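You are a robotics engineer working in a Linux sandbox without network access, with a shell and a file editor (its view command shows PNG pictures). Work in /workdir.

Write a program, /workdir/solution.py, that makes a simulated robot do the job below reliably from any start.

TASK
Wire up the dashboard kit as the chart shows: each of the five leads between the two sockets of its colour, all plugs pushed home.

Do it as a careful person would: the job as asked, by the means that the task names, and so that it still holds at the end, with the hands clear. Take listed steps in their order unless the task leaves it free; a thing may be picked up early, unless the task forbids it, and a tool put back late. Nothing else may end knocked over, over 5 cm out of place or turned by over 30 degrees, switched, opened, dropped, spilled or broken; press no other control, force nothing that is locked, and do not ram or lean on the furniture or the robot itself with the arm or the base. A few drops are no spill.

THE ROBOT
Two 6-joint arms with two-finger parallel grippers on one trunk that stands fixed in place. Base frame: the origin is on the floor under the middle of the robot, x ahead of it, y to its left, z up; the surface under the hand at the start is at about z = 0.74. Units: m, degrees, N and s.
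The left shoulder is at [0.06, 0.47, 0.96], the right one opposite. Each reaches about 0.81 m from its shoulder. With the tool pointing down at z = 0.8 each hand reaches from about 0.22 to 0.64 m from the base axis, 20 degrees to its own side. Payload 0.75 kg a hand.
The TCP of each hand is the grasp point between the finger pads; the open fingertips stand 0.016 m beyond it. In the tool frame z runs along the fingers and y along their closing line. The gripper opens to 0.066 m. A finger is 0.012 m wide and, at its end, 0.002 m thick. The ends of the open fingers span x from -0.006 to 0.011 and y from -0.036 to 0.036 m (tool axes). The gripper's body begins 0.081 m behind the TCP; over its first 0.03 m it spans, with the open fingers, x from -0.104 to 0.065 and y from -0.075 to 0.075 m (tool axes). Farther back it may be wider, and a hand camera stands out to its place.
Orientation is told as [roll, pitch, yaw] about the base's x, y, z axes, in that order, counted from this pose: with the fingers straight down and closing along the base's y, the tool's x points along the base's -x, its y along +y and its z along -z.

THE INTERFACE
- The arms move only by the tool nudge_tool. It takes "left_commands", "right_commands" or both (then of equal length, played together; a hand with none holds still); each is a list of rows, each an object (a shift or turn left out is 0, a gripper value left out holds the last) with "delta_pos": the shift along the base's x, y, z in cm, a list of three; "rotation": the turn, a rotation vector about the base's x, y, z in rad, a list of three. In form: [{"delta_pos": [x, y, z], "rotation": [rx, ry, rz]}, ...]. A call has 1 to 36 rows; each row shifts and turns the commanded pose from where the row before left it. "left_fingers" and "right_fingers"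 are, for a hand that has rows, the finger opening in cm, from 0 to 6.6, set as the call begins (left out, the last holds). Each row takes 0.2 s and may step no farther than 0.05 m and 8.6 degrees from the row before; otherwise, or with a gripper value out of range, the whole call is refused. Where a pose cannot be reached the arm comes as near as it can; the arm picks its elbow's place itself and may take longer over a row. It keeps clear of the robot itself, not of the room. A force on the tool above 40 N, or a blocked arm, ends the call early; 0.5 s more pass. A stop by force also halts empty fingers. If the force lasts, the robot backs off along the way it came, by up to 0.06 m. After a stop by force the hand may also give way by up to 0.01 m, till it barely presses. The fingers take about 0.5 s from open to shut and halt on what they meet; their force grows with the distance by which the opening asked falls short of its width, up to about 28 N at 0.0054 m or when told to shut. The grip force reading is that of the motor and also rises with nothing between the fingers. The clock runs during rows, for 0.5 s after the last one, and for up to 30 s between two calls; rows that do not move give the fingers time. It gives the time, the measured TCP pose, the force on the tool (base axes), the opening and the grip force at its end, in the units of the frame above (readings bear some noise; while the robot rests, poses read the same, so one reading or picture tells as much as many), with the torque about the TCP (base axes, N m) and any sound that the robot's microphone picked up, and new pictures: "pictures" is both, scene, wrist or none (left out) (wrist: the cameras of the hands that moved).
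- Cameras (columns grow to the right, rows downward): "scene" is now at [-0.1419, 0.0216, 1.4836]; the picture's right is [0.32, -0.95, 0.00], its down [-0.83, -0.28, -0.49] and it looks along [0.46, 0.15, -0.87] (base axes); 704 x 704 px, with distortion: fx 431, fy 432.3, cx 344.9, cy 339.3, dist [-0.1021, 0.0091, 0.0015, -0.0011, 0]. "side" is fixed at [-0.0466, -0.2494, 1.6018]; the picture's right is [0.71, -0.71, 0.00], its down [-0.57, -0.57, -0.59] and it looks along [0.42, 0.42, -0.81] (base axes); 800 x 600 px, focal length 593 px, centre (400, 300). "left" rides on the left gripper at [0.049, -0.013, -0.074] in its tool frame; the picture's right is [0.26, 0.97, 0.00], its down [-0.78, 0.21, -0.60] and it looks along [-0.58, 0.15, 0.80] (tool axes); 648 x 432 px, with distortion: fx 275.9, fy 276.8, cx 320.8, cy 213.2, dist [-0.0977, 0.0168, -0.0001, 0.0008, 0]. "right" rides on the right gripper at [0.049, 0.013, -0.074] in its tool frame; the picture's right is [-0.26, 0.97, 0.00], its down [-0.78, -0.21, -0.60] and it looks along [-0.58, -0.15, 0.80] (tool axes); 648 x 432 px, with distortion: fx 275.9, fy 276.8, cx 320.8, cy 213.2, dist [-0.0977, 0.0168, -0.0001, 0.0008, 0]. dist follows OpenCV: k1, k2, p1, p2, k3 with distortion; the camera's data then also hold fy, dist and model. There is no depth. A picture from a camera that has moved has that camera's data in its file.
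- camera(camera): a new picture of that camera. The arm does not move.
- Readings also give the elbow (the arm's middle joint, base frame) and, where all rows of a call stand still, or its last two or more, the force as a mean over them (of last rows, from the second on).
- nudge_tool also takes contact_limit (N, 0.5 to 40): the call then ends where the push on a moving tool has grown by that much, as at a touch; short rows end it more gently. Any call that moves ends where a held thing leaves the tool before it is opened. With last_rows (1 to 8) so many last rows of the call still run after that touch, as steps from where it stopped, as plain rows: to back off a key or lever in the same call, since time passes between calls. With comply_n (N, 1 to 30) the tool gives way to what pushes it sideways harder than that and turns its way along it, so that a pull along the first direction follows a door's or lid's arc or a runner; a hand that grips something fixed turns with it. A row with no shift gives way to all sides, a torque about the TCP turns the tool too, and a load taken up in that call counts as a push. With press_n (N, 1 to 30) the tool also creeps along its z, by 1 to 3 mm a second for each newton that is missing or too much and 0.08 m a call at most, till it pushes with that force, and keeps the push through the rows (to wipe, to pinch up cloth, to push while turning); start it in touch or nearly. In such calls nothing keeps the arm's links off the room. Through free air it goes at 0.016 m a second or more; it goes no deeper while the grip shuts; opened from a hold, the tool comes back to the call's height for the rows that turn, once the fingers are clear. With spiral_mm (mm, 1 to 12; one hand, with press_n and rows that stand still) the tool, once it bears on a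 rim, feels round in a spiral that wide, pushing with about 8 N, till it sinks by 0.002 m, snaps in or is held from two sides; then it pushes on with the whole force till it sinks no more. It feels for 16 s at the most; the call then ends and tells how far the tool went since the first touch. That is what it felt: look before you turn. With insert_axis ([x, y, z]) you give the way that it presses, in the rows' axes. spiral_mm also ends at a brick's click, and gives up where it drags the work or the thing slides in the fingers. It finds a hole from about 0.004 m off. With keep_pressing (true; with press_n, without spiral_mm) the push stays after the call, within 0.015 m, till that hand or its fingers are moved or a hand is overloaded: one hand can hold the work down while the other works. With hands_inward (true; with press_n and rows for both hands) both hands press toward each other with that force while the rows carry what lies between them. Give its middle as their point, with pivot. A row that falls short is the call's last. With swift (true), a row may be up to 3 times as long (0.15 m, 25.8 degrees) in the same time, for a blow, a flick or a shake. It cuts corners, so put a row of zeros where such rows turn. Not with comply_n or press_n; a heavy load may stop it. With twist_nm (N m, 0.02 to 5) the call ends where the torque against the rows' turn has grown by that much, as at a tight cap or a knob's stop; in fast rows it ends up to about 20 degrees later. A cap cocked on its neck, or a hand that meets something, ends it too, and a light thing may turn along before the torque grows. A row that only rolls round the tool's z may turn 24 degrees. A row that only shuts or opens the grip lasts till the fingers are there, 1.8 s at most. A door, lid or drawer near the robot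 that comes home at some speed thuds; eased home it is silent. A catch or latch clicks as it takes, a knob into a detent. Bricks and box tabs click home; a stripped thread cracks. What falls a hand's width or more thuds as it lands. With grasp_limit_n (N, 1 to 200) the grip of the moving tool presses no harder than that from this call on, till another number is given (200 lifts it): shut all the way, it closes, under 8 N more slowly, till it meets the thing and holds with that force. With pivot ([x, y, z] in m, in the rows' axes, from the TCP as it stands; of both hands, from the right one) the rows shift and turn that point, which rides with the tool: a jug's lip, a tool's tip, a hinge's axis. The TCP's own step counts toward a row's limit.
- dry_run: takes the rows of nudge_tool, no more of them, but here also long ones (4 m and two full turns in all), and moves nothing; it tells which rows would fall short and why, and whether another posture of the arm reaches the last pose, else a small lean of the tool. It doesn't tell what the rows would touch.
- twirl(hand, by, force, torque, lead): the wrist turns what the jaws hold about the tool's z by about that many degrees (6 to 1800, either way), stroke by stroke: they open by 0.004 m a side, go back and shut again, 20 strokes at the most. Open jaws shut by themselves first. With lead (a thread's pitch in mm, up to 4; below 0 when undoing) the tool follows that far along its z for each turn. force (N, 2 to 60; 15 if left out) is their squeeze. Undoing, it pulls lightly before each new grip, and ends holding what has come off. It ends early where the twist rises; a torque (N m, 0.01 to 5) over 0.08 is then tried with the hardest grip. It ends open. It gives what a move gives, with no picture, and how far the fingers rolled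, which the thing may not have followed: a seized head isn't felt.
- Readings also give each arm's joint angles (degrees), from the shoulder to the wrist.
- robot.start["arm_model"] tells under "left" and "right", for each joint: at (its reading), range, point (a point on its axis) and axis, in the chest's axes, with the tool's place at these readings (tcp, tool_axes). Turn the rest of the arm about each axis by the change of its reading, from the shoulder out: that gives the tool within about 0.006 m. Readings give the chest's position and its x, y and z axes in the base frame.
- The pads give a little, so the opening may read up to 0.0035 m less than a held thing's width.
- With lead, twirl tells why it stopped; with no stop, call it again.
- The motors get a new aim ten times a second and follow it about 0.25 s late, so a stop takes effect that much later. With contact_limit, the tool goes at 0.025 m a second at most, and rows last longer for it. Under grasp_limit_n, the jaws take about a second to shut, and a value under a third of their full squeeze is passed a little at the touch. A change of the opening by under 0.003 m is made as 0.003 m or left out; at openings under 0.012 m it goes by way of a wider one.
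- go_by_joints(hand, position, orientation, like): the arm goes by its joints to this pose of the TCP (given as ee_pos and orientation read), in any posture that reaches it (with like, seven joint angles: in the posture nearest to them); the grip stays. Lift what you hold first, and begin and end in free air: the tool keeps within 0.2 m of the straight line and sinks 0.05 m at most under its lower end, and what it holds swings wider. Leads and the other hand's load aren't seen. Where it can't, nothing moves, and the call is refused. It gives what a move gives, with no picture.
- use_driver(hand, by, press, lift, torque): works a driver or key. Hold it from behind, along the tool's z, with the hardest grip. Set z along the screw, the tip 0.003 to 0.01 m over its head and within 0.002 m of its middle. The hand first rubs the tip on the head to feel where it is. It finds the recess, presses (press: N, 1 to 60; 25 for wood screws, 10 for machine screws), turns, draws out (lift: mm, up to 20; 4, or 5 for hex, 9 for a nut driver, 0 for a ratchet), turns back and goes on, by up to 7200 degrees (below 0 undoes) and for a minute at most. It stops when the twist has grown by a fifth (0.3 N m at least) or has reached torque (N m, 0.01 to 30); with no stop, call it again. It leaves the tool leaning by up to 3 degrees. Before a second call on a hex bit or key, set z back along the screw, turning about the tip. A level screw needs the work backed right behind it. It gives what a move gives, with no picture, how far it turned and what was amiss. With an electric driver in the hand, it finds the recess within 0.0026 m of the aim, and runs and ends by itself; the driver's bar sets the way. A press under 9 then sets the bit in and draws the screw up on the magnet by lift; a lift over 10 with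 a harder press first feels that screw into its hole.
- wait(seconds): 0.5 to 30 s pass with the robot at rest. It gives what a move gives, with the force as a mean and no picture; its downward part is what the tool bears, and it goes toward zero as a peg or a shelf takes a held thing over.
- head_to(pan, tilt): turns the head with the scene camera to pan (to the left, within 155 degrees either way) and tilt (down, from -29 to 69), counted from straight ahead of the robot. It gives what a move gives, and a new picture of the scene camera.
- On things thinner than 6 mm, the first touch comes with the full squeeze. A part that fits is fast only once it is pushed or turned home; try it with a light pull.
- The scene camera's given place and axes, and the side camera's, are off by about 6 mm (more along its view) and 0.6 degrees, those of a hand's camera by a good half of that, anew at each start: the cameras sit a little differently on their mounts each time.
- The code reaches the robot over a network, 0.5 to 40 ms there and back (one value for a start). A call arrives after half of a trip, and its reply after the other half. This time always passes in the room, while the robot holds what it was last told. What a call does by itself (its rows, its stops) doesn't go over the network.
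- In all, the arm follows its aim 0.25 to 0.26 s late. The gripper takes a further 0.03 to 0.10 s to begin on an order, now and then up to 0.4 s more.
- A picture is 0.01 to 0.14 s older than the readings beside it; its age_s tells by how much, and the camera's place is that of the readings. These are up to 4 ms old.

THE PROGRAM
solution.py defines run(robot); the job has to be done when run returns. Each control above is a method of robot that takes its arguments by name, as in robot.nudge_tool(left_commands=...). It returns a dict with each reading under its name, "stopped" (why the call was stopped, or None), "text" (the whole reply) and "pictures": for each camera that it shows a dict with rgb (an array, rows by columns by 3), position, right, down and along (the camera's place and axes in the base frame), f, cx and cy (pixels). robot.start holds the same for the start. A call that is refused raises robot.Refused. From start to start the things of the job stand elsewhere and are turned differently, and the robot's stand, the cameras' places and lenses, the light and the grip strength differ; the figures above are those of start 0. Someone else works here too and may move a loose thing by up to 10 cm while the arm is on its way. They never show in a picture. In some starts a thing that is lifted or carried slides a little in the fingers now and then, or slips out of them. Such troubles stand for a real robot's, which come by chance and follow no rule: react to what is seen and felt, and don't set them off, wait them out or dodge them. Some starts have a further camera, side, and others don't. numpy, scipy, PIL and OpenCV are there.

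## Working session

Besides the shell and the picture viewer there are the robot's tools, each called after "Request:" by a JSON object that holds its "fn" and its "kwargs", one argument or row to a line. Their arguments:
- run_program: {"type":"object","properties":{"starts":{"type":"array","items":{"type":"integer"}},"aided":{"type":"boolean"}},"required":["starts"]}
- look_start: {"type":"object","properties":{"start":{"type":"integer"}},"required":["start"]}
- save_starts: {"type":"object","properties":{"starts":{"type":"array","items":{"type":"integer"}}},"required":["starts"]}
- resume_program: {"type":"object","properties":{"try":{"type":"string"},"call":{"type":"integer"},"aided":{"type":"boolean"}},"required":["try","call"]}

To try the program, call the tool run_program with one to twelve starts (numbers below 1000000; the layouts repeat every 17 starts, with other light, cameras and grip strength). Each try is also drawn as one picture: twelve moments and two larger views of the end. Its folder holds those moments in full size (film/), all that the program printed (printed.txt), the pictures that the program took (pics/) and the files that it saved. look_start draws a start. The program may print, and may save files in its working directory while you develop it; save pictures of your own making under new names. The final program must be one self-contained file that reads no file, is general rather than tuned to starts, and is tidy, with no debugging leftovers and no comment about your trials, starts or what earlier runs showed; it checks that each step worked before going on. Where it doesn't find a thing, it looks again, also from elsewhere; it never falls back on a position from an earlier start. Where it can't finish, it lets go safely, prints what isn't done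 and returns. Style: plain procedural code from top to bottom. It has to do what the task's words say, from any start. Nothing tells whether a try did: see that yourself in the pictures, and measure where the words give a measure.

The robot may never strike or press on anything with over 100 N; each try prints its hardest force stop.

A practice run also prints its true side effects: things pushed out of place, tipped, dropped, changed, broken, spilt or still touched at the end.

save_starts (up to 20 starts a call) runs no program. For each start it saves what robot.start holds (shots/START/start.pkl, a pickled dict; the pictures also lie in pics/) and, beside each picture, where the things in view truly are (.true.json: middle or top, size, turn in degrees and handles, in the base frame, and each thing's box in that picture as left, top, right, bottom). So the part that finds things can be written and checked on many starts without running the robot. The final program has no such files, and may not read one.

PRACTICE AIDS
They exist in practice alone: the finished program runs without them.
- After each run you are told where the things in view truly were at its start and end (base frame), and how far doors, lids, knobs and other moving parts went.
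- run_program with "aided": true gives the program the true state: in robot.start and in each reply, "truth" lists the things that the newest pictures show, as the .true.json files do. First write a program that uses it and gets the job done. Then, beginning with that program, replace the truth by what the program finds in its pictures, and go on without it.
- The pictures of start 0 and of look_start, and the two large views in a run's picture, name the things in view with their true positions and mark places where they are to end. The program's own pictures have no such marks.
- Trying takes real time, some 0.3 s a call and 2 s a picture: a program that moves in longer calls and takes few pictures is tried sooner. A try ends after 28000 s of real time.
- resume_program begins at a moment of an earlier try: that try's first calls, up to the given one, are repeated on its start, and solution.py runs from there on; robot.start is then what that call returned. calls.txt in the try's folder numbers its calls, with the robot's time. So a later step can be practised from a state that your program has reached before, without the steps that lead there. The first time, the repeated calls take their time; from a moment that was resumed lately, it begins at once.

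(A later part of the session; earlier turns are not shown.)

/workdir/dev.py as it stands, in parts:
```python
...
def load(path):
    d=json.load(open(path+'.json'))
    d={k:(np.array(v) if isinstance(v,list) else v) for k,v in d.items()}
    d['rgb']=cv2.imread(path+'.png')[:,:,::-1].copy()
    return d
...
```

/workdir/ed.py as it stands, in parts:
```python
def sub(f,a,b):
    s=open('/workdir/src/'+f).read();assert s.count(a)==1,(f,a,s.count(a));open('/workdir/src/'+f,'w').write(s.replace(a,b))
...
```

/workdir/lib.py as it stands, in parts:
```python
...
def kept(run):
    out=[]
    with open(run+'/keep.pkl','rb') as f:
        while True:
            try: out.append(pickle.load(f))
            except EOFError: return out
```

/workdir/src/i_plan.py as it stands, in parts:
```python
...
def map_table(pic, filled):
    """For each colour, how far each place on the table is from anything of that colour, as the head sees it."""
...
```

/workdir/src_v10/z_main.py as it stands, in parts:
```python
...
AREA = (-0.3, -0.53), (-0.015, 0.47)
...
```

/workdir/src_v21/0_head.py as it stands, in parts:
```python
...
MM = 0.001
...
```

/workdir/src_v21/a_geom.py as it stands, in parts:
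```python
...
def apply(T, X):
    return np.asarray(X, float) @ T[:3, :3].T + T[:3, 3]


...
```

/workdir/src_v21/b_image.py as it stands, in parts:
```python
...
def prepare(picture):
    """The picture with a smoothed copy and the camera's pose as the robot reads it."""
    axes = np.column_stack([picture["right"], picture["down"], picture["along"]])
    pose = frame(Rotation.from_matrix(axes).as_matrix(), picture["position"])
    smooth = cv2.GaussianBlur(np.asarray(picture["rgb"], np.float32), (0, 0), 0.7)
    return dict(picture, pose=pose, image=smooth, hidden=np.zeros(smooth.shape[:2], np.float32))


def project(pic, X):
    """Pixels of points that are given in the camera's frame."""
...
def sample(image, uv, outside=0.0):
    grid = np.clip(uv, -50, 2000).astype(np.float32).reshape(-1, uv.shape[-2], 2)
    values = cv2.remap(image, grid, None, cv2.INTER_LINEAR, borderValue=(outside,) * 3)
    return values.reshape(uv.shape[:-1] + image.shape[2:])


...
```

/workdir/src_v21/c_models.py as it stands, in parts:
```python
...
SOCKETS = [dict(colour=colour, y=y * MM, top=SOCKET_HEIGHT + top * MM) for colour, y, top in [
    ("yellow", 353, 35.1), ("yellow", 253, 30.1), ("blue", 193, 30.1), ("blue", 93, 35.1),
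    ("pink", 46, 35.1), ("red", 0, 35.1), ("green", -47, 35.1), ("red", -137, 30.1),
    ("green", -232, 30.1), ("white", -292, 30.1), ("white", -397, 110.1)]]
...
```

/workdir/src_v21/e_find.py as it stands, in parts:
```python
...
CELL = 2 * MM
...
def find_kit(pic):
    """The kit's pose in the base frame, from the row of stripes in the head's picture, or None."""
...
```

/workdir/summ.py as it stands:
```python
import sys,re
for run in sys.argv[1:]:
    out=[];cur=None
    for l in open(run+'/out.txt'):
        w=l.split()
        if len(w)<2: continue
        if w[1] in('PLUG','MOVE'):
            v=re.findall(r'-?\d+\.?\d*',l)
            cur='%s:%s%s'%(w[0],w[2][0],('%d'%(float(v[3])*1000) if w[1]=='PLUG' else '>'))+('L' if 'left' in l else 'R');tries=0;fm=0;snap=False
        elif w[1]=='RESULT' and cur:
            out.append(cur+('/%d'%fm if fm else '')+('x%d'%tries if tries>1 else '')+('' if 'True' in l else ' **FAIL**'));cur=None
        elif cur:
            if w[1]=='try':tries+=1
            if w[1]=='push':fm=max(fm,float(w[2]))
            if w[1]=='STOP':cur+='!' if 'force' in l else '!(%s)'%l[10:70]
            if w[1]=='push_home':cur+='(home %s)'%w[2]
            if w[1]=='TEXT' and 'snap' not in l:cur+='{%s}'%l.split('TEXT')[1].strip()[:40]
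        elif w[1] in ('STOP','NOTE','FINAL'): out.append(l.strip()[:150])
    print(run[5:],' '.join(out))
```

```bash
cd /workdir && cat src/i_plan.py src/z_main.py; cat build.py devhooks.py
```

```text
# ---------------------------------------------------------------- choosing what to do next

TILTS = (20, 15, 25, 10, 30, 5)
AREA = (-0.265, -0.505), (-0.012, 0.455)
TURNED_ROUND = frame(euler(0, 0, 180), [-0.028, 0, 0])


def distances_from(taken):
    return CELL * cv2.distanceTransform(np.uint8(~taken), cv2.DIST_L2, 3).clip(0, 50)


def map_table(pic, filled):
    """For each colour, how far each place on the table is from anything of that colour, as the head sees it."""
    xs, ys = [np.arange(a, b, CELL) for a, b in zip(*AREA)]
    view = plan_view(pic, pic["kit"], xs, ys, 0)
    distances = {}
    for colour in PLUGS:
        _, blobs, sizes, _ = cv2.connectedComponentsWithStats(np.uint8((likeness(view, colour) > 0.35) & (xs[:, None] < -0.025)))
        taken = (blobs > 0) & (norm(sizes[:, 2:4], axis=1) * CELL > 0.022)[blobs]
        for socket in filled:
            taken |= (socket["colour"] == colour) & (xs[:, None] > -0.07) & (np.abs(ys - socket["y"]) < 0.004)
        distances[colour] = distances_from(taken)
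    return dict(distances=distances, eye=inv(pic["kit"])[:3, 3], fixed={socket["colour"] for socket in filled})


def with_coming_cord(table, sockets):
    """The table's map with one more layer: a band along which the cord between these two sockets will lie."""
    band = np.zeros(table["distances"][sockets[0]["colour"]].shape, np.uint8)
    cells = (bow_between(*map(seat_of, sockets)) - AREA[0]) / CELL
    cv2.polylines(band, [np.int32(cells[:, ::-1])], False, 1, 10)
    return dict(table, distances=dict(table["distances"], coming=distances_from(band > 0)))


def distance_at(table, places, colours):
    """The least distance from these places on the table to anything of these colours."""
    cells = (np.clip(places, AREA[0], np.subtract(AREA[1], 2 * CELL)) - AREA[0]) / CELL
    return min([sample(table["distances"][colour], cells[:, ::-1]).min() for colour in colours], default=0.1)


def room(table, pose, colours, length=0.03):
    """How far a plug at this pose is from leads of these colours, also from their cords in the air by the sockets."""
    X = apply(pose, [[x, 0, 0] for x in np.arange(-length, 0.001, 0.005)])
    X = np.concatenate([np.c_[X[:, :2], share * np.interp(X[:, 0], [-0.14, -0.05], [0.004, 0.03])] for share in (0, 0.5, 1)])
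    eye = table["eye"]
    return distance_at(table, (eye + (X - eye) * eye[2] / (eye[2] - X[:, 2:]))[:, :2], colours)


def crosses(table, colour, pose, spot):
    """Whether a plug's way to a spot leads over another lead that is plugged in, round which its cord may wind."""
    way = np.linspace(middle_of(pose), middle_of(spot), 80)[:, :2]
    beyond = norm(way - way[0], axis=1) > 0.008
    return beyond.any() and distance_at(table, way[beyond], table["fixed"] - {colour}) < 0.002


def other_colours(colour):
    return [other for other in PLUGS if other != colour]


def is_covered(table, plug):
    """Whether another lead's cord may lie on this plug, so that the fingers would lift it along."""
    return room(table, plug["pose"], other_colours(plug["colour"])) < 0.004


def on_table(colour, x, y, yaw=0):
    return frame(euler(0, 0, yaw), [x, y, PLUGS[colour]["radius"]])


def ways_into(arm, socket):
    """The tilts of the hand and rolls of the plug with which this arm can fill a socket, the easiest first."""
    colour = socket["colour"]
    if socket["y"] not in arm["ways"]:
        arm["ways"][socket["y"]] = [(tilt, roll) for roll in ((0,) if PLUGS[colour]["flat"] else (0, -15, 15)) for tilt in TILTS
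                                    if reaches(arm, seat_of(socket, roll) @ grip_pose(colour, tilt))]
    return arm["ways"][socket["y"]]


def way_to(arm, pose, socket):
    """A tilt and a roll with which this arm takes a plug from this pose into a socket, or None."""
    for tilt, roll in ways_into(arm, socket):
        if reaches(arm, pose @ grip_pose(socket["colour"], tilt)):
            return tilt, roll
    return None


def easy_from(arm, pose, socket):
    """Whether this arm can take a plug to a socket if it comes to lie somewhere near this pose."""
    return all(way_to(arm, shifted(pose, x=ahead) @ frame(euler(0, 0, yaw)), socket)
               for ahead, yaw in ((0.012, 20), (0.012, -20), (-0.015, 0)))


def choose_landing(arms, arm, socket, other, table):
    """Where this arm can lay a lead's other plug while it takes one to a socket: at a free place on the side of
    the other socket, from which it can go there. Returns a cost and the pose, or None."""
    colour, spots = socket["colour"], []
    for x in np.arange(-0.04, -0.13, -0.015) - PLUGS[colour]["pin"]:
        for y in socket["y"] + np.sign(other["y"] - socket["y"]) * np.arange(0.07, 0.24, 0.01):
            pose = on_table(colour, x, y)
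            if AREA[0][1] + 0.05 < y < AREA[1][1] - 0.05 and norm(shoulder_to(arm, pose[:3, 3])) < HANG_REACH - 0.03:
                free = min(room(table, pose, other_colours(colour), 0.06), 0.035)
                spots.append((2 * abs(y - other["y"]) - x + 25 * (0.035 - free), pose))
    for cost, pose in sorted(spots, key=lambda spot: spot[0]):
        if any(easy_from(taker, pose, other) for taker in arms):
            return cost, pose
    return None


def list_targets(arms, plug, plugs, sockets, table):
    """The sockets to which this plug may go now, each with an arm, a cost, and a landing for the lead's other plug.
    A lead with round plugs is drawn out before its first plug goes in. Flat plugs keep their faces up and their order."""
    partners, targets = [other["pose"][1, 3] for other in plugs if other is not plug], []
    for socket, other in zip(sockets, sockets[::-1]):
        for arm in arms:
            if not ways_into(arm, socket):
                continue
            if socket is other:
                targets.append((0, socket, arm, None))
            elif PLUGS[plug["colour"]]["flat"]:
                sides = [(y - partner) * (socket["y"] - other["y"]) for partner in partners for y in (plug["pose"][1, 3], socket["y"])]
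                targets.append((1.5 * sum(side < 0 for side in sides), socket, arm, None))
            else:
                landing = choose_landing(arms, arm, socket, other, table)
                if landing:
                    targets.append((landing[0], socket, arm, landing[1]))
    return targets


def choose_spot(arm, colour, grip, near, targets, table):
    """A free place near a pose, at which this arm can lay a plug down with this grip, or None. If targets are given,
    the plug must be able to go on from there to one of them with ease; if not, the place is close by."""
    spots = []
    for x in np.arange(-0.04, -0.19, -0.015) - PLUGS[colour]["pin"]:
        for y in np.arange(AREA[0][1] + 0.05, AREA[1][1] - 0.05, 0.015):
            way, onward = norm([x, y] - near[:2, 3]), min([abs(y - target[1]["y"]) for target in targets], default=0)
            if way < (0.3 if targets else 0.09):
                cost = way + 0.6 * onward + 0.15 * crosses(table, colour, near, on_table(colour, x, y))
                for yaw in (0, -40, 40, -80, 80):
                    pose = on_table(colour, x, y, yaw)
                    spots.append((cost + abs(yaw) / 500 - 15 * min(room(table, pose, table["distances"]), 0.025), pose))
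    for _, pose in sorted(spots, key=lambda spot: spot[0]):
        if reaches(arm, pose @ grip) and (not targets or any(easy_from(taker, pose, socket) for _, socket, taker, _ in targets)):
            return pose
    return None


def choose_move(arms, plug, targets, table):
    """An arm, a grip and a spot, to lay a plug where it is easier to take; or None."""
    colour, places = plug["colour"], (0, -0.02, BOOT)
    if (plug["failures"] + plug["moves"] * is_covered(table, plug)) % 2:
        places = (BOOT, 0, -0.02)
    grips = [grip_pose(colour, tilt, place) for place in places for tilt in TILTS] + [TURNED_ROUND @ grip_pose(colour, 10)]
    grips += [frame(euler(roll, 0, 0)) @ grip_pose(colour, tilt) for roll in (12, -12) for tilt in TILTS]
    holds = [(arm, grip) for grip in grips for arm in arms if reaches(arm, plug["pose"] @ grip)]
    for wanted in (targets, []):
        for arm, grip in holds[:4]:
            spot = choose_spot(arm, colour, grip, plug["pose"], wanted, table)
            if spot is not None:
                return arm, grip, spot
    return None


def choose(arms, plugs, sockets, table):
    """The next step with these plugs of one lead: a plug, its way into a socket, and a move to a better place.
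    At most one of the last two is given."""
    ways, waits, moves = [], [], []
    for plug in plugs:
        free = min([room(table, plug["pose"], other_colours(plug["colour"])), 0.03] +
                   [norm(middle_of(plug["pose"]) - middle_of(other["pose"])) - 0.006 for other in plugs if other is not plug])
        doubtful = plug["rating"] < 0.7 * max(other["rating"] for other in plugs)
        cost = 0.7 * plug["failures"] + 20 * (0.03 - free) + 2 * doubtful
        awkward = 2.0 * (free < 0.011) + 2.0 * is_covered(table, plug) + 3.0 * (plug["failures"] % 4 > 1)
        targets = list_targets(arms, plug, plugs, sockets, table)
        for extra, socket, arm, landing in targets:
            way = way_to(arm, plug["pose"], socket)
            if way:
                strain = (abs(way[0] - 20) + abs(way[1])) / 100
                ways.append((cost + extra + awkward + strain, plug, (socket, arm, *way, landing), None))
        least = min([target[0] for target in targets], default=2)
        distance = min(abs(plug["pose"][1, 3] - socket["y"]) for socket in sockets)
        waits.append((cost + least + 1 + distance + 0.5 * plug["moves"], plug,
                      [target for target in targets if target[0] < least + 1]))
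    for cost, plug, targets in waits:
        if all(cost < way[0] for way in ways):
            move = choose_move(arms, plug, targets, table)
            cost += 5 if move is None else 0.8 * crosses(table, plug["colour"], plug["pose"], move[2])
            moves.append((cost, plug, None, move))
    return min(ways + moves, key=lambda option: option[0])[1:]

# ---------------------------------------------------------------- the job

ORDER = ("red", "white", "green", "blue", "yellow")
STEPS = 50
REST = dict(left=[0.33, 0.55, 0.97], right=[0.33, -0.38, 0.97])


def park(robot, arm):
    """Take the empty hand up and out of the way, by its joints if it does not get there otherwise."""
    rest = frame(euler(0, -10, 0) @ TOOL_DOWN, REST[arm["name"]])
    if norm(difference(arm["read"], rest)[3:]) > 0.04:
        send(robot, arm, [shifted(arm["read"], x=-0.02, z=max(0.0, TABLE + 0.13 - arm["read"][2, 3])), rest], 0.04)
    if norm(difference(arm["read"], rest)[3:]) > 0.04 or abs(arm["q"][3]) > 1:
        note('NOTE parking by joints')
        if send(robot, arm, [shifted(arm["read"], z=max(0.02, TABLE + 0.2 - arm["read"][2, 3]))], 0.02, fingers=0.03):
            try:
                take_readings(arm, robot.go_by_joints(hand=arm["name"], position=REST[arm["name"]], orientation=[0, -10, 0],
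                                                      like=[0, 0, 0, 100, 0, 70, 0]))
                arm.update(command=arm["read"], sag=np.zeros(6))
            except robot.Refused:
                print("The", arm["name"], "arm could not be brought back to rest.")


def survey(robot, arms):
    """A picture of the table from the head, with the kit's pose in it, and that pose in the base frame; or None."""
    for arm in arms:
        park(robot, arm)
    for pan, tilt in ((15, 50), (5, 45), (25, 55), (-10, 50), (40, 50)):
        pic = prepare(robot.head_to(pan=pan, tilt=tilt)["pictures"]["scene"])
        kit = find_kit(pic)
        if kit is not None:
            return pic, kit
    return None, None


def calibrate(robot, arm):
    """Find where the hand's camera sits on the hand, and then where the hand is. Tells whether both were found."""
    side = 1 if arm["name"] == "left" else -1
    for x, y, z, tilt in ((-0.15, 0.2, 0.12, 0), (-0.17, 0.12, 0.1, -5), (-0.15, 0.28, 0.12, 0)):
        goal = frame(euler(0, -tilt, 0) @ TOOL_DOWN, [x, arm["base"][1, 3] + side * y, z])
        go(robot, arm, [goal], fingers=0.04)
        if find_mount(arm, hand_picture(robot, arm)):
            for tilt in (10, 20):
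                go(robot, arm, [frame(euler(0, -tilt, 0) @ TOOL_DOWN, goal[:3, 3] + [0.06, 0, -0.02])])
                if look(robot, arm, 0.35)["kit_match"] > 0.35:
                    return True
    return False


def loose_plugs(pic, colour, filled, failed):
    """What looks like loose plugs of a colour in a picture. Each failure at a place lowers the rating there."""
    for socket in filled:
        pic = hide(pic, PLUGS[socket["colour"]]["parts"], pic["kit"] @ seat_of(socket))
    plugs = []
    for pose, rating in spot_plugs(pic, colour, *AREA, 5):
        failures = sum(other["colour"] == colour and norm(middle_of(other["pose"]) - middle_of(pose)) < 0.015 for other in failed)
        plugs.append(dict(colour=colour, pose=pose, rating=rating - 0.1 * failures, failures=failures, moves=0))
    return plugs


def find_plugs(robot, arms, pic, colour, count, filled, failed):
    """The likeliest loose plugs of a colour. Where the head's picture shows none clearly, the hands look as well."""
    found = loose_plugs(pic, colour, filled, failed)
    for arm in arms:
        side = 1 if arm["name"] == "left" else -1
        for y in (0.08, 0.3, 0.52) if side > 0 else (0.08, 0.22):
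            if not any(plug["rating"] > 0.75 for plug in found):
                note('NOTE search by hand', colour, [(p['pose'][:2, 3] * 1000, round(p['rating'], 2)) for p in found])
                travel(robot, arm, frame(TOOL_DOWN, [-0.15, arm["base"][1, 3] + side * y, 0.18]), 0.06)
                found += loose_plugs(without_fingers(arm, look(robot, arm)), colour, filled, failed)
        park(robot, arm)
    plugs = []
    for plug in sorted(found, key=lambda plug: -plug["rating"]):
        if all(norm(middle_of(plug["pose"]) - middle_of(other["pose"])) > 0.01 for other in plugs):
            plugs.append(plug)
    return plugs[:count]


def secure(robot, arms, socket, snapped):
    """See to it that the plug in this socket is home. Tells whether it is, or None if there is no plug in it."""
    ways = [(abs(roll), arm, tilt, roll) for arm in arms for tilt, roll in ways_into(arm, socket)[:1]]
    if not ways:
        return snapped
    _, arm, tilt, roll = min(ways, key=lambda way: way[0])
    for other in arms:
        if other is not arm:
            park(robot, other)
    for pushes in range(4):
        short = stand_out(robot, arm, socket, seat_of(socket) @ grip_pose(socket["colour"], min(tilt, 15)))
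        if short is None:
            return None
        snapped = snapped and short < 0.002
        if short < 0.001 or (snapped and pushes):
            return True
        if pushes < 3:
            snapped |= push_home(robot, arm, socket, tilt, roll, short, FIRM_PUSH if snapped else HARDEST_PUSH)
    return False


def move_plug(robot, plug, move):
    """Lay a plug at a better place. Tells whether that went well."""
    if move is None:
        note('NOTE no move for', plug["colour"], plug["pose"][:2, 3] * 1000)
        return False
    arm, grip, spot = move
    note('MOVE', plug["colour"], plug["pose"][:2, 3] * 1000, spot[:2, 3] * 1000, arm['name'], heading(spot))
    return pick(robot, arm, plug["colour"], plug["pose"], grip, False) and put_down(robot, arm, spot)


def plug_in_the_way(pic, table, colours, filled):
    """A plug of a loose lead whose plugs would all end up under the coming cord, or None."""
    for colour in colours:
        plugs = [plug for plug in loose_plugs(pic, colour, filled, [])[:2] if plug["rating"] > 0.75]
        if plugs and all(room(table, plug["pose"], ["coming"]) < 0.01 for plug in plugs):
            return max(plugs, key=lambda plug: room(table, plug["pose"], other_colours(colour)))
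    return None


def work_on(robot, arms, plugs, sockets, table):
    """One step with a lead. Returns the plug that it took on, whether the step went well,
    and, if it went into a socket, that socket and whether it snapped home."""
    plug, way, move = choose(arms, plugs, sockets, table)
    colour, pose = plug["colour"], plug["pose"]
    if way is None:
        return plug, move_plug(robot, plug, move), None
    socket, arm, tilt, roll, landing = way
    note('PLUG', colour, pose[:2, 3] * 1000, socket['y'], arm['name'], tilt, roll, None if landing is None else landing[:2, 3] * 1000)
    grip = grip_pose(colour, tilt, -0.02 * (plug["failures"] % 2))
    if not pick(robot, arm, colour, pose, grip, True):
        return plug, False, None
    if landing is None or draw_out(robot, arm, landing, shifted(seat_of(socket, roll), x=-0.03)):
        inside, snapped = plug_in(robot, arm, socket, roll)
        if inside:
            return plug, True, (socket, snapped)
    near = on_table(colour, -0.07, socket["y"])
    spot = choose_spot(arm, colour, inv(arm["held"]["pose"]), near, [], table)
    put_down(robot, arm, near if spot is None else spot)
    return plug, False, None


def wire_up(robot, arms, filled, home):
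    """Fill the sockets lead by lead. filled lists those with a plug in them, home those in which it is seen to be home."""
    failed, moved, cleared, checked, pops = [], [], [], False, 0
    for _ in range(STEPS):
        waiting = [colour for colour in ORDER if sum(socket["colour"] == colour for socket in filled) < 2]
        heard = sum(arm["heard"].count("pop") for arm in arms)
        if heard > pops or not (waiting or checked):
            note('CHECK')
            for socket in sorted(filled, key=lambda socket: socket["y"]):
                record(socket, secure(robot, arms, socket, socket in home), filled, home)
            checked, pops = not waiting, heard
            continue
        if not waiting:
            return
        pic, _ = survey(robot, arms)
        if pic is None:
            print("The kit is no longer in sight.")
            return
        colour = min(waiting, key=lambda colour: sum(plug["colour"] == colour for plug in failed) // 5)
        sockets = [socket for socket in SOCKETS if socket["colour"] == colour and socket not in filled]
        table = map_table(pic, filled)
        if len(sockets) == 2 and cleared.count(colour) < 2:
            planned = with_coming_cord(table, sockets)
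            plug = plug_in_the_way(pic, planned, [other for other in waiting if other != colour], filled)
            if plug:
                note('NOTE make way for', colour)
                move_plug(robot, plug, choose_move(arms, plug, [], planned))
                note('RESULT', True)
                cleared.append(colour)
                continue
        plugs = find_plugs(robot, arms, pic, colour, len(sockets), filled, failed)
        note('SURVEY', ['%s %.0f %.0f %.0f (%.2f)' % (p['colour'], *(p['pose'][:2, 3] * 1000), heading(p['pose']), p['rating']) for p in plugs])
        if not plugs:
            failed += 3 * [dict(colour=colour, pose=np.eye(4))]
            continue
        for plug in plugs:
            plug["moves"] = moved.count((colour, len(sockets)))
        plug, went_well, plugged = work_on(robot, arms, plugs, sockets, table)
        if plugged:
            record(plugged[0], secure(robot, arms, *plugged), filled, home)
            checked = False
        elif went_well:
            moved.append((colour, len(sockets)))
        else:
            failed.append(plug)
        note('RESULT', went_well)


def record(socket, state, filled, home):
    """Note what a socket was seen to hold: a plug that is home (True), one that is not (False), or none (None)."""
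    for sockets, belongs in ((filled, state is not None), (home, state)):
        sockets[:] = [other for other in sockets if other is not socket] + [socket] * bool(belongs)


def get_ready(robot, arms):
    """Find the kit and calibrate the hands. Returns the arms that can work."""
    _, kit = survey(robot, arms)
    if kit is None:
        print("The kit was not found.")
        return []
    ready = []
    for arm in arms:
        arm["base"] = inv(kit)
        if calibrate(robot, arm):
            ready.append(arm)
        else:
            print("The", arm["name"], "hand's camera could not be used.")
        park(robot, arm)
    return ready


def run(robot):
    arms, filled, home = [new_arm(robot.start, name) for name in ("right", "left")], [], []
    try:
        ready = get_ready(robot, arms)
        if ready:
            wire_up(robot, ready, filled, home)
    except (robot.Refused, np.linalg.LinAlgError) as error:
        print("The work was broken off:", error)
        for arm in arms:
            arm["command"] = command_for(arm, arm["q"], 0)
            if arm["held"]:
                give_up(robot, arm)
    for arm in arms:
        park(robot, arm)
    unfinished = [colour for colour in ORDER if sum(socket["colour"] == colour for socket in home) < 2]
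    print("Not done: the lead(s) " + ", ".join(unfinished) + "." if unfinished else "All five leads are plugged in.")
import glob,re,sys
files=sorted(glob.glob('src/[0a-y]*.py'))+[sys.argv[2] if len(sys.argv)>2 else 'src/z_main.py']
s=''.join(open(f).read() for f in files)
if sys.argv[1]=='dev': s+='\n\n'+open('devhooks.py').read()
else: s=re.sub(r'^ *(note|show|keep)\(.*\n','',s,flags=re.M).rstrip()+'\n'
compile(s,'solution.py','exec');open('solution.py','w').write(s);print(len(s.splitlines()),'lines')
import pickle as _pk, json as _js
D6 = np.array([57.3, 57.3, 57.3, 1e3, 1e3, 1e3])
np.set_printoptions(precision=1, suppress=True, linewidth=220)
_S = dict(n=0, t=0, log=[], out=open("out.txt", "a"))
def note(*a):
    print("%3d" % _S['n'], *a, file=_S['out'], flush=True)
def show(pic, colour, T, tag=""):
    im = ((np.asarray(pic['rgb']) / 255.) ** .55 * 255).astype(np.uint8)
    c = project(pic, apply(T, [[-0.008, 0, 0]]))[0]; s = 2.0
    M = np.array([[s, 0, 160 - s * c[0]], [0, s, 190 - s * c[1]]])
    im = cv2.warpAffine(im, M, (320, 400), flags=cv2.INTER_CUBIC)
    def dots(uv, cols):
        for p, k in zip(uv, cols):
            q = M[:, :2] @ p + M[:, 2]
            if abs(q).max() < 3000: cv2.circle(im, (int(q[0] * 16), int(q[1] * 16)), 10, tuple(int(v) for v in k), -1, cv2.LINE_AA, 4)
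    _, _, X, m = fit_pose(pic, T, spread(.001, .001), plug_contour(pic, colour), (2,))
    if len(X): dots(project(pic, apply(T, X))[::2], [(255 * (1 - v), 255 * v, 0) for v in m[::2]])
    if 'kit' in pic:
        X = kit_contour(pic)(pic['kit'])[0]
        if len(X): dots(project(pic, apply(pic['kit'], X))[::2], [(0, 255, 255)] * len(X))
    cv2.putText(im, "%d %s" % (_S['n'], tag), (4, 14), 0, .5, (255, 255, 0), 1)
    cv2.imwrite("v%04d%s.jpg" % (_S['n'], tag), im[:, :, ::-1], [cv2.IMWRITE_JPEG_QUALITY, 90])
def keep(name, **kw):
    with open("keep.pkl", "ab") as f: _pk.dump((name, _S['n'], kw), f)
class _Spy:
    def __init__(self, robot):
        self.r = robot; self.start = robot.start; self.Refused = robot.Refused
    def __getattr__(self, name):
        def call(**kw):
            r = getattr(self.r, name)(**kw); _S['n'] += 1
            if r.get('stopped'): note('STOP', r['stopped'])
            for part in r['text'].replace('\n', ' | ').split(' | '):
                if any(w in part for w in ('sound', 'click', 'thud', 'reach', 'heard')): note('TEXT', part[:200])
            keep('call', call=name, args=kw, reply={k: v for k, v in r.items() if k not in ('pictures', 'text')})
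            if 'truth' in r and r['truth']: _S['truth'] = r['truth']
            return r
        return call
_run = run
def run(robot):
    _run(_Spy(robot))
def snap(robot):
    for cam in ('side',):
        p = robot.r.camera(camera=cam)['pictures'][cam]; _S['n'] += 1
        cv2.imwrite("s%04d%s.jpg" % (_S['n'], cam), np.asarray(p['rgb'])[:, :, ::-1])
```

```bash
cd /workdir && cat tmp/replan.py && ls runs | tail -15
```

```text
from lib import *
exec(open('src/z_main.py').read())
for run in sys.argv[1:]:
    fs=sorted(glob.glob(run+'/pics/*_scene.png'),key=lambda f:int(f.split('/')[-1].split('_')[0]))[1:]
    ns=[n for name,n,k in kept(run) if name=='call' and k['call']=='head_to']
    at=dict(zip(ns,fs)); filled=[]; out=[]
    st=pickle.load(open('shots/0/start.pkl','rb')); arms=[new_arm(st,n) for n in ('right','left')]
    for a in arms: a['base']=inv(frame(t=[0.498,0.2,0.74]))
    sv=None
    for l in open(run+'/out.txt'):
        w=l.split()
        if len(w)<3: continue
        if w[1]=='SURVEY': sv=int(w[0])
        if w[1]=='MOVE' and sv==int(w[0]) and w[2]!='red':
            colour=w[2]; pic=prepare(dev.load(at[sv][:-4]));find_kit(pic);t0=time.time()
            socks=[s for s in SOCKETS if s['colour']==colour and s not in filled]
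            plugs=loose_plugs(pic,colour,filled,[])[:len(socks)]
            t=map_table(pic,filled);p,way,m=choose(arms,plugs,socks,t)
            old=[float(x) for x in __import__('re').findall(r'-?\d+\.\d*',l)][:4]
            print(run[-3:],sv,colour,old,'cross' if crosses(t,colour,on_table(colour,old[0]*MM,old[1]*MM),on_table(colour,old[2]*MM,old[3]*MM)) else '','| now',(p['pose'][:2,3]*1000).round(),'PLUG' if way else None if m is None else ((m[2][:2,3]*1000).round(),round(heading(m[2])),m[0]['name'],bool(crosses(t,colour,p['pose'],m[2]))),'%.0fs'%(time.time()-t0),flush=True)
        if w[1]=='in' and w[2]=='socket':
            s=[s for s in SOCKETS if abs(s['y']-float(w[5]))<1e-4][0]
            if s not in filled: filled.append(s)
019_start310
019_start311
020_start304
021_start304
021_start312
021_start313
021_start314
021_start315
021_start316
021_start317
021_start319
021_start320
021_start321
021_start322
021_start323
```

```bash
cd /workdir && cat > tmp/crossview.py <<'E'
from lib import *
exec(open('src/z_main.py').read())
outs=[]
for run,n,colour,fixed,lines in [('runs/021_start323',106,'white',['red'],[((-125,-45),(-190,-170))]),('runs/019_start310',None,'white',['red'],[((-106,-24),(-159,40))])]:
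    fs=sorted(glob.glob(run+'/pics/*_scene.png'),key=lambda f:int(f.split('/')[-1].split('_')[0]))[1:]
    ns=[k for name,k,kk in kept(run) if name=='call' and kk['call']=='head_to']
    at=dict(zip(ns,fs))
    if n is None:
        n=[int(l.split()[0]) for l in open(run+'/out.txt') if len(l.split())>2 and l.split()[1]=='MOVE' and l.split()[2]!='red'][0]
        print(n,[l for l in open(run+'/out.txt') if 'MOVE' in l])
    pic=prepare(dev.load(at[n][:-4]));find_kit(pic)
    filled=[s for s in SOCKETS if s['colour'] in fixed]
    t=map_table(pic,filled)
    xs, ys = [np.arange(a, b, CELL/2) for a, b in zip(*AREA)]
    grid = np.stack(np.broadcast_arrays(xs[:, None], ys[None, :], 0.), -1)
    im=sample(np.asarray(pic['rgb'],np.float32),project(pic,apply(pic['kit'],grid))).astype(np.uint8)
    d=cv2.resize(t['distances']['red'],im.shape[1::-1],interpolation=cv2.INTER_NEAREST)
    im2=im.copy(); im2[d<0.001]=(255,0,255)
    for a,b in lines:
        p=[tuple(int(v) for v in ((np.array(q)*MM-[0.014,0]-AREA[0])/(CELL/2))[::-1]) for q in (a,b)]
        cv2.line(im2,p[0],p[1],(0,255,255),1)
    outs+= [im[::-1,::-1],im2[::-1,::-1]]
cv2.imwrite('tmp/k.png',cv2.resize(np.concatenate(outs),None,fx=1.2,fy=1.2)[:,:,::-1])
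E
./py tmp/crossview.py
```

```text
355 [' 14 MOVE red [-106.9 -310. ] [-125. -215.] right 0.0 2\n', '355 MOVE yellow [-105.8  -23.8] [-99.  25.] left 0.0 2\n', '370 MOVE yellow [-93.  11.] [-99.  55.] left 0.0 2\n']
```

View /workdir/tmp/k.png

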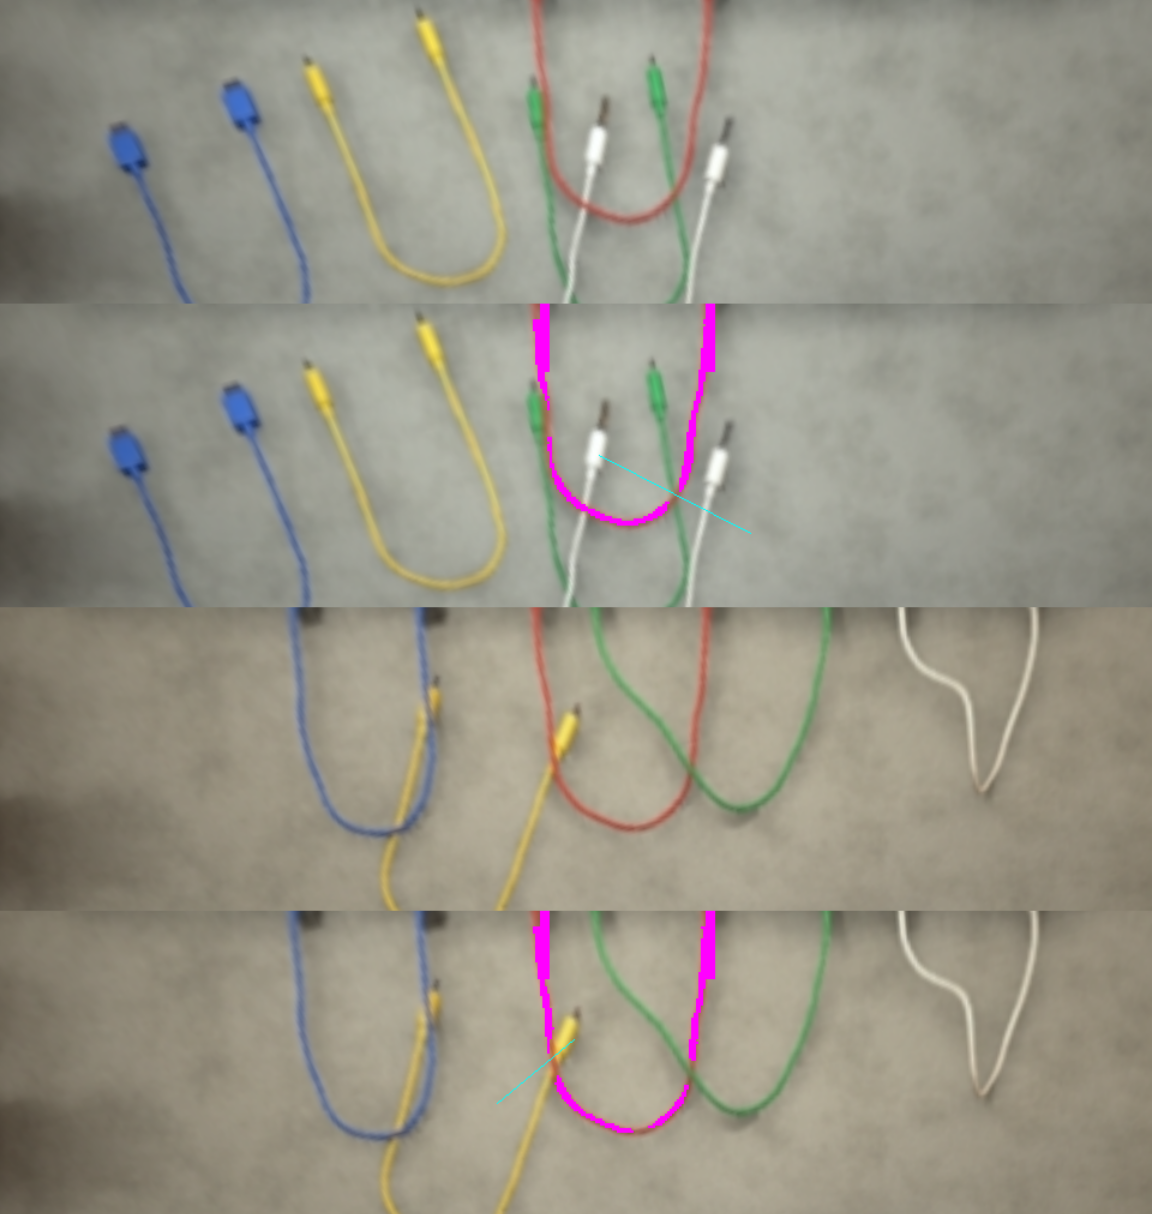

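```bash
cd /workdir && PYTHONPATH=. python - <<'E'
from ed import *
sub('i_plan.py','table["fixed"] - {colour}) < 0.002','table["fixed"] - {colour}) < 0.006')
E
./py tmp/replan.py runs/021* runs/019_start310 2>&1 | tail -40
```

```text
315 479 yellow [-109.8, 224.2, -54.0, 250.0]  | now [-110.  224.] (array([-54., 250.]), 0, 'left', False) 1s
317 219 green [-37.0, -99.0, -54.0, -170.0] cross | now [-37. -99.] (array([-54., -65.]), 0, 'left', False) 2s
317 234 green [-49.2, 7.4, -54.0, 40.0]  | now [-49.   7.] (array([-54.,  40.]), 0, 'left', False) 1s
322 370 yellow [-78.3, 194.0, -54.0, 145.0]  | now [-78. 194.] (array([-54., 145.]), 0, 'left', False) 2s
323 106 white [-125.2, -45.4, -130.0, -185.0] cross | now [-140. -148.] (array([-145., -185.]), 0, 'left', False) 5s
323 121 white [-156.0, -110.3, -130.0, -170.0] cross | now [-156. -110.] (array([-130., -185.]), 0, 'right', True) 2s
323 136 white [-165.8, -124.2, -115.0, -185.0]  | now [-166. -124.] (array([-115., -185.]), 0, 'left', True) 2s
323 151 white [-142.2, -162.2, -145.0, -200.0] cross | now [-142. -162.] (array([-145., -200.]), 40, 'left', False) 2s
310 355 yellow [-105.8, -23.8, -99.0, 25.0] cross | now [-106.  -24.] (array([-129.,  -50.]), 0, 'left', False) 1s
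310 370 yellow [-93.0, 11.0, -99.0, 55.0]  | now [-93.  11.] (array([-99.,  55.]), 0, 'left', False) 1s
```

```bash
cd /workdir && python build.py dev
```

```text
1463 lines
```

Request:
{"fn": "run_program", "kwargs": {
  "starts": [323,317,310]
}}

```text
start 323: the program ran to its end; ended at 747 s after 511 calls; force stops 0; side effects: none; picture: runs/022_start323/film.png
truly, at the start (base frame, m): yellow patch lead middle [0.32, 0.296, 0.743]; yellow lead plug middle [0.411, 0.387, 0.746], turned -68.0 degrees; yellow lead plug middle [0.448, 0.294, 0.746], turned -68.0 degrees; blue patch lead middle [0.265, 0.455, 0.743]; blue lead plug middle [0.355, 0.543, 0.746], turned -69.0 degrees; blue lead plug middle [0.391, 0.45, 0.746], turned -69.0 degrees; green patch lead middle [0.283, 0.139, 0.743]; green lead plug middle [0.391, 0.206, 0.746], turned -83.0 degrees; green lead plug middle [0.409, 0.107, 0.746], turned -81.0 degrees; red patch lead middle [0.3, -0.089, 0.743]; red lead plug middle [0.426, -0.074, 0.746], turned -106.0 degrees; red lead plug middle [0.397, -0.17, 0.746], turned -106.0 degrees; white patch lead middle [0.245, 0.129, 0.744]; white lead plug middle [0.366, 0.154, 0.747], turned -100.0 degrees; white lead plug middle [0.351, 0.054, 0.747], turned -106.0 degrees
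truly, at the end (base frame, m): yellow patch lead middle [0.372, 0.5, 0.771]; yellow lead plug middle [0.486, 0.453, 0.772], turned 91.0 degrees; yellow lead plug middle [0.486, 0.553, 0.772], turned -90.0 degrees; blue patch lead middle [0.369, 0.344, 0.757]; blue lead plug middle [0.483, 0.393, 0.773], turned -90.0 degrees; blue lead plug middle [0.483, 0.293, 0.772], turned -89.0 degrees; green patch lead middle [0.376, 0.052, 0.764]; green lead plug middle [0.486, -0.032, 0.772], turned 91.0 degrees; green lead plug middle [0.486, 0.153, 0.772], turned -90.0 degrees; red patch lead middle [0.37, 0.131, 0.756]; red lead plug middle [0.483, 0.2, 0.772], turned -90.0 degrees; red lead plug middle [0.484, 0.063, 0.772], turned -90.0 degrees; white patch lead middle [0.384, -0.151, 0.772]; white lead plug middle [0.494, -0.197, 0.772], turned 91.0 degrees; white lead plug middle [0.494, -0.092, 0.772], turned -90.0 degrees
All five leads are plugged in.

start 317: the program ran to its end; ended at 798 s after 545 calls; force stops 0; side effects: none; picture: runs/022_start317/film.png
truly, at the start (base frame, m): yellow patch lead middle [0.312, 0.334, 0.743]; yellow lead plug middle [0.416, 0.41, 0.746], turned -77.0 degrees; yellow lead plug middle [0.439, 0.312, 0.746], turned -77.0 degrees; blue patch lead middle [0.327, 0.595, 0.743]; blue lead plug middle [0.453, 0.61, 0.746], turned -106.0 degrees; blue lead plug middle [0.425, 0.514, 0.746], turned -106.0 degrees; green patch lead middle [0.323, 0.146, 0.743]; green lead plug middle [0.439, 0.202, 0.746], turned -87.0 degrees; green lead plug middle [0.444, 0.102, 0.746], turned -87.0 degrees; red patch lead middle [0.287, -0.114, 0.743]; red lead plug middle [0.414, -0.114, 0.746], turned -113.0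 degrees; red lead plug middle [0.374, -0.206, 0.746], turned -113.0 degrees; white patch lead middle [0.278, 0.028, 0.743]; white lead plug middle [0.404, 0.034, 0.747], turned -110.0 degrees; white lead plug middle [0.369, -0.06, 0.747], turned -110.0 degrees
truly, at the end (base frame, m): yellow patch lead middle [0.372, 0.501, 0.772]; yellow lead plug middle [0.486, 0.453, 0.772], turned 90.0 degrees; yellow lead plug middle [0.486, 0.553, 0.772], turned -90.0 degrees; blue patch lead middle [0.369, 0.343, 0.756]; blue lead plug middle [0.483, 0.393, 0.772], turned -90.0 degrees; blue lead plug middle [0.483, 0.293, 0.772], turned -90.0 degrees; green patch lead middle [0.375, 0.052, 0.762]; green lead plug middle [0.486, -0.032, 0.772], turned 90.0 degrees; green lead plug middle [0.486, 0.153, 0.772], turned -90.0 degrees; red patch lead middle [0.387, 0.136, 0.758]; red lead plug middle [0.484, 0.063, 0.772], turned -91.0 degrees; red lead plug middle [0.484, 0.2, 0.772], turned -89.0 degrees; white patch lead middle [0.394, -0.146, 0.756]; white lead plug middle [0.494, -0.197, 0.772], turned -90.0 degrees; white lead plug middle [0.494, -0.092, 0.772], turned -90.0 degrees
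All five leads are plugged in.

start 310: the program ran to its end; ended at 804 s after 538 calls; force stops 0; side effects: none; picture: runs/022_start310/film.png
truly, at the start (base frame, m): yellow patch lead middle [0.269, 0.291, 0.744]; yellow lead plug middle [0.399, 0.295, 0.746], turned -111.0 degrees; yellow lead plug middle [0.361, 0.202, 0.746], turned -110.0 degrees; blue patch lead middle [0.296, 0.53, 0.743]; blue lead plug middle [0.417, 0.567, 0.746], turned -96.0 degrees; blue lead plug middle [0.406, 0.468, 0.746], turned -96.0 degrees; green patch lead middle [0.303, 0.219, 0.743]; green lead plug middle [0.431, 0.21, 0.746], turned -117.0 degrees; green lead plug middle [0.386, 0.121, 0.746], turned -117.0 degrees; red patch lead middle [0.302, -0.221, 0.743]; red lead plug middle [0.376, -0.118, 0.746], turned -59.0 degrees; red lead plug middle [0.427, -0.204, 0.746], turned -59.0 degrees; white patch lead middle [0.316, 0.001, 0.743]; white lead plug middle [0.437, 0.038, 0.747], turned -96.0 degrees; white lead plug middle [0.426, -0.061, 0.747], turned -96.0 degrees
truly, at the end (base frame, m): yellow patch lead middle [0.371, 0.502, 0.771]; yellow lead plug middle [0.486, 0.453, 0.772], turned 90.0 degrees; yellow lead plug middle [0.486, 0.553, 0.772], turned -90.0 degrees; blue patch lead middle [0.369, 0.344, 0.756]; blue lead plug middle [0.483, 0.393, 0.772], turned -90.0 degrees; blue lead plug middle [0.483, 0.293, 0.772], turned -90.0 degrees; green patch lead middle [0.377, 0.053, 0.765]; green lead plug middle [0.486, -0.032, 0.772], turned 90.0 degrees; green lead plug middle [0.486, 0.153, 0.772], turned -90.0 degrees; red patch lead middle [0.372, 0.148, 0.755]; red lead plug middle [0.483, 0.201, 0.772], turned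 -93.0 degrees; red lead plug middle [0.484, 0.064, 0.772], turned -92.0 degrees; white patch lead middle [0.383, -0.151, 0.771]; white lead plug middle [0.494, -0.197, 0.772], turned 91.0 degrees; white lead plug middle [0.494, -0.092, 0.772], turned -90.0 degrees
All five leads are plugged in.
```

```bash
cd /workdir && python summ.py runs/022* | head -90; cp -r src src_v22
```

```text
022_start310 14:r>R 29:r0L/12 68:r>L 83:r-137L/24x2 147:w-292R/20 196:w-397R/12 239:g-47L/20 284:g-232R/28x2 334:b93L/16 371:b193L/12 405:y>L 420:y353L/16 462:y253L **FAIL** 482:y253L/16
022_start317 14:r>R 29:r-137L/20 73:r0L/12 112:w-292R/24 162:w-397R/24 214:g>L 231:g-47L/24 274:g-232R/36 318 NOTE make way for blue 318:y>L 333:b93L/16 371:b193L/16 415:y353L/12x2 481:y253L/16
022_start323 14:r>R 31:r0L/24 74:r-137L/20 113:w>L 128:w-292R/12 175:w-397R/16 219:g-47L/24 263:g-232R/12 309 NOTE make way for blue 309:y>L 326:b93L/16 363:b193L/16 408:y353L/20 452:y253L/12
```

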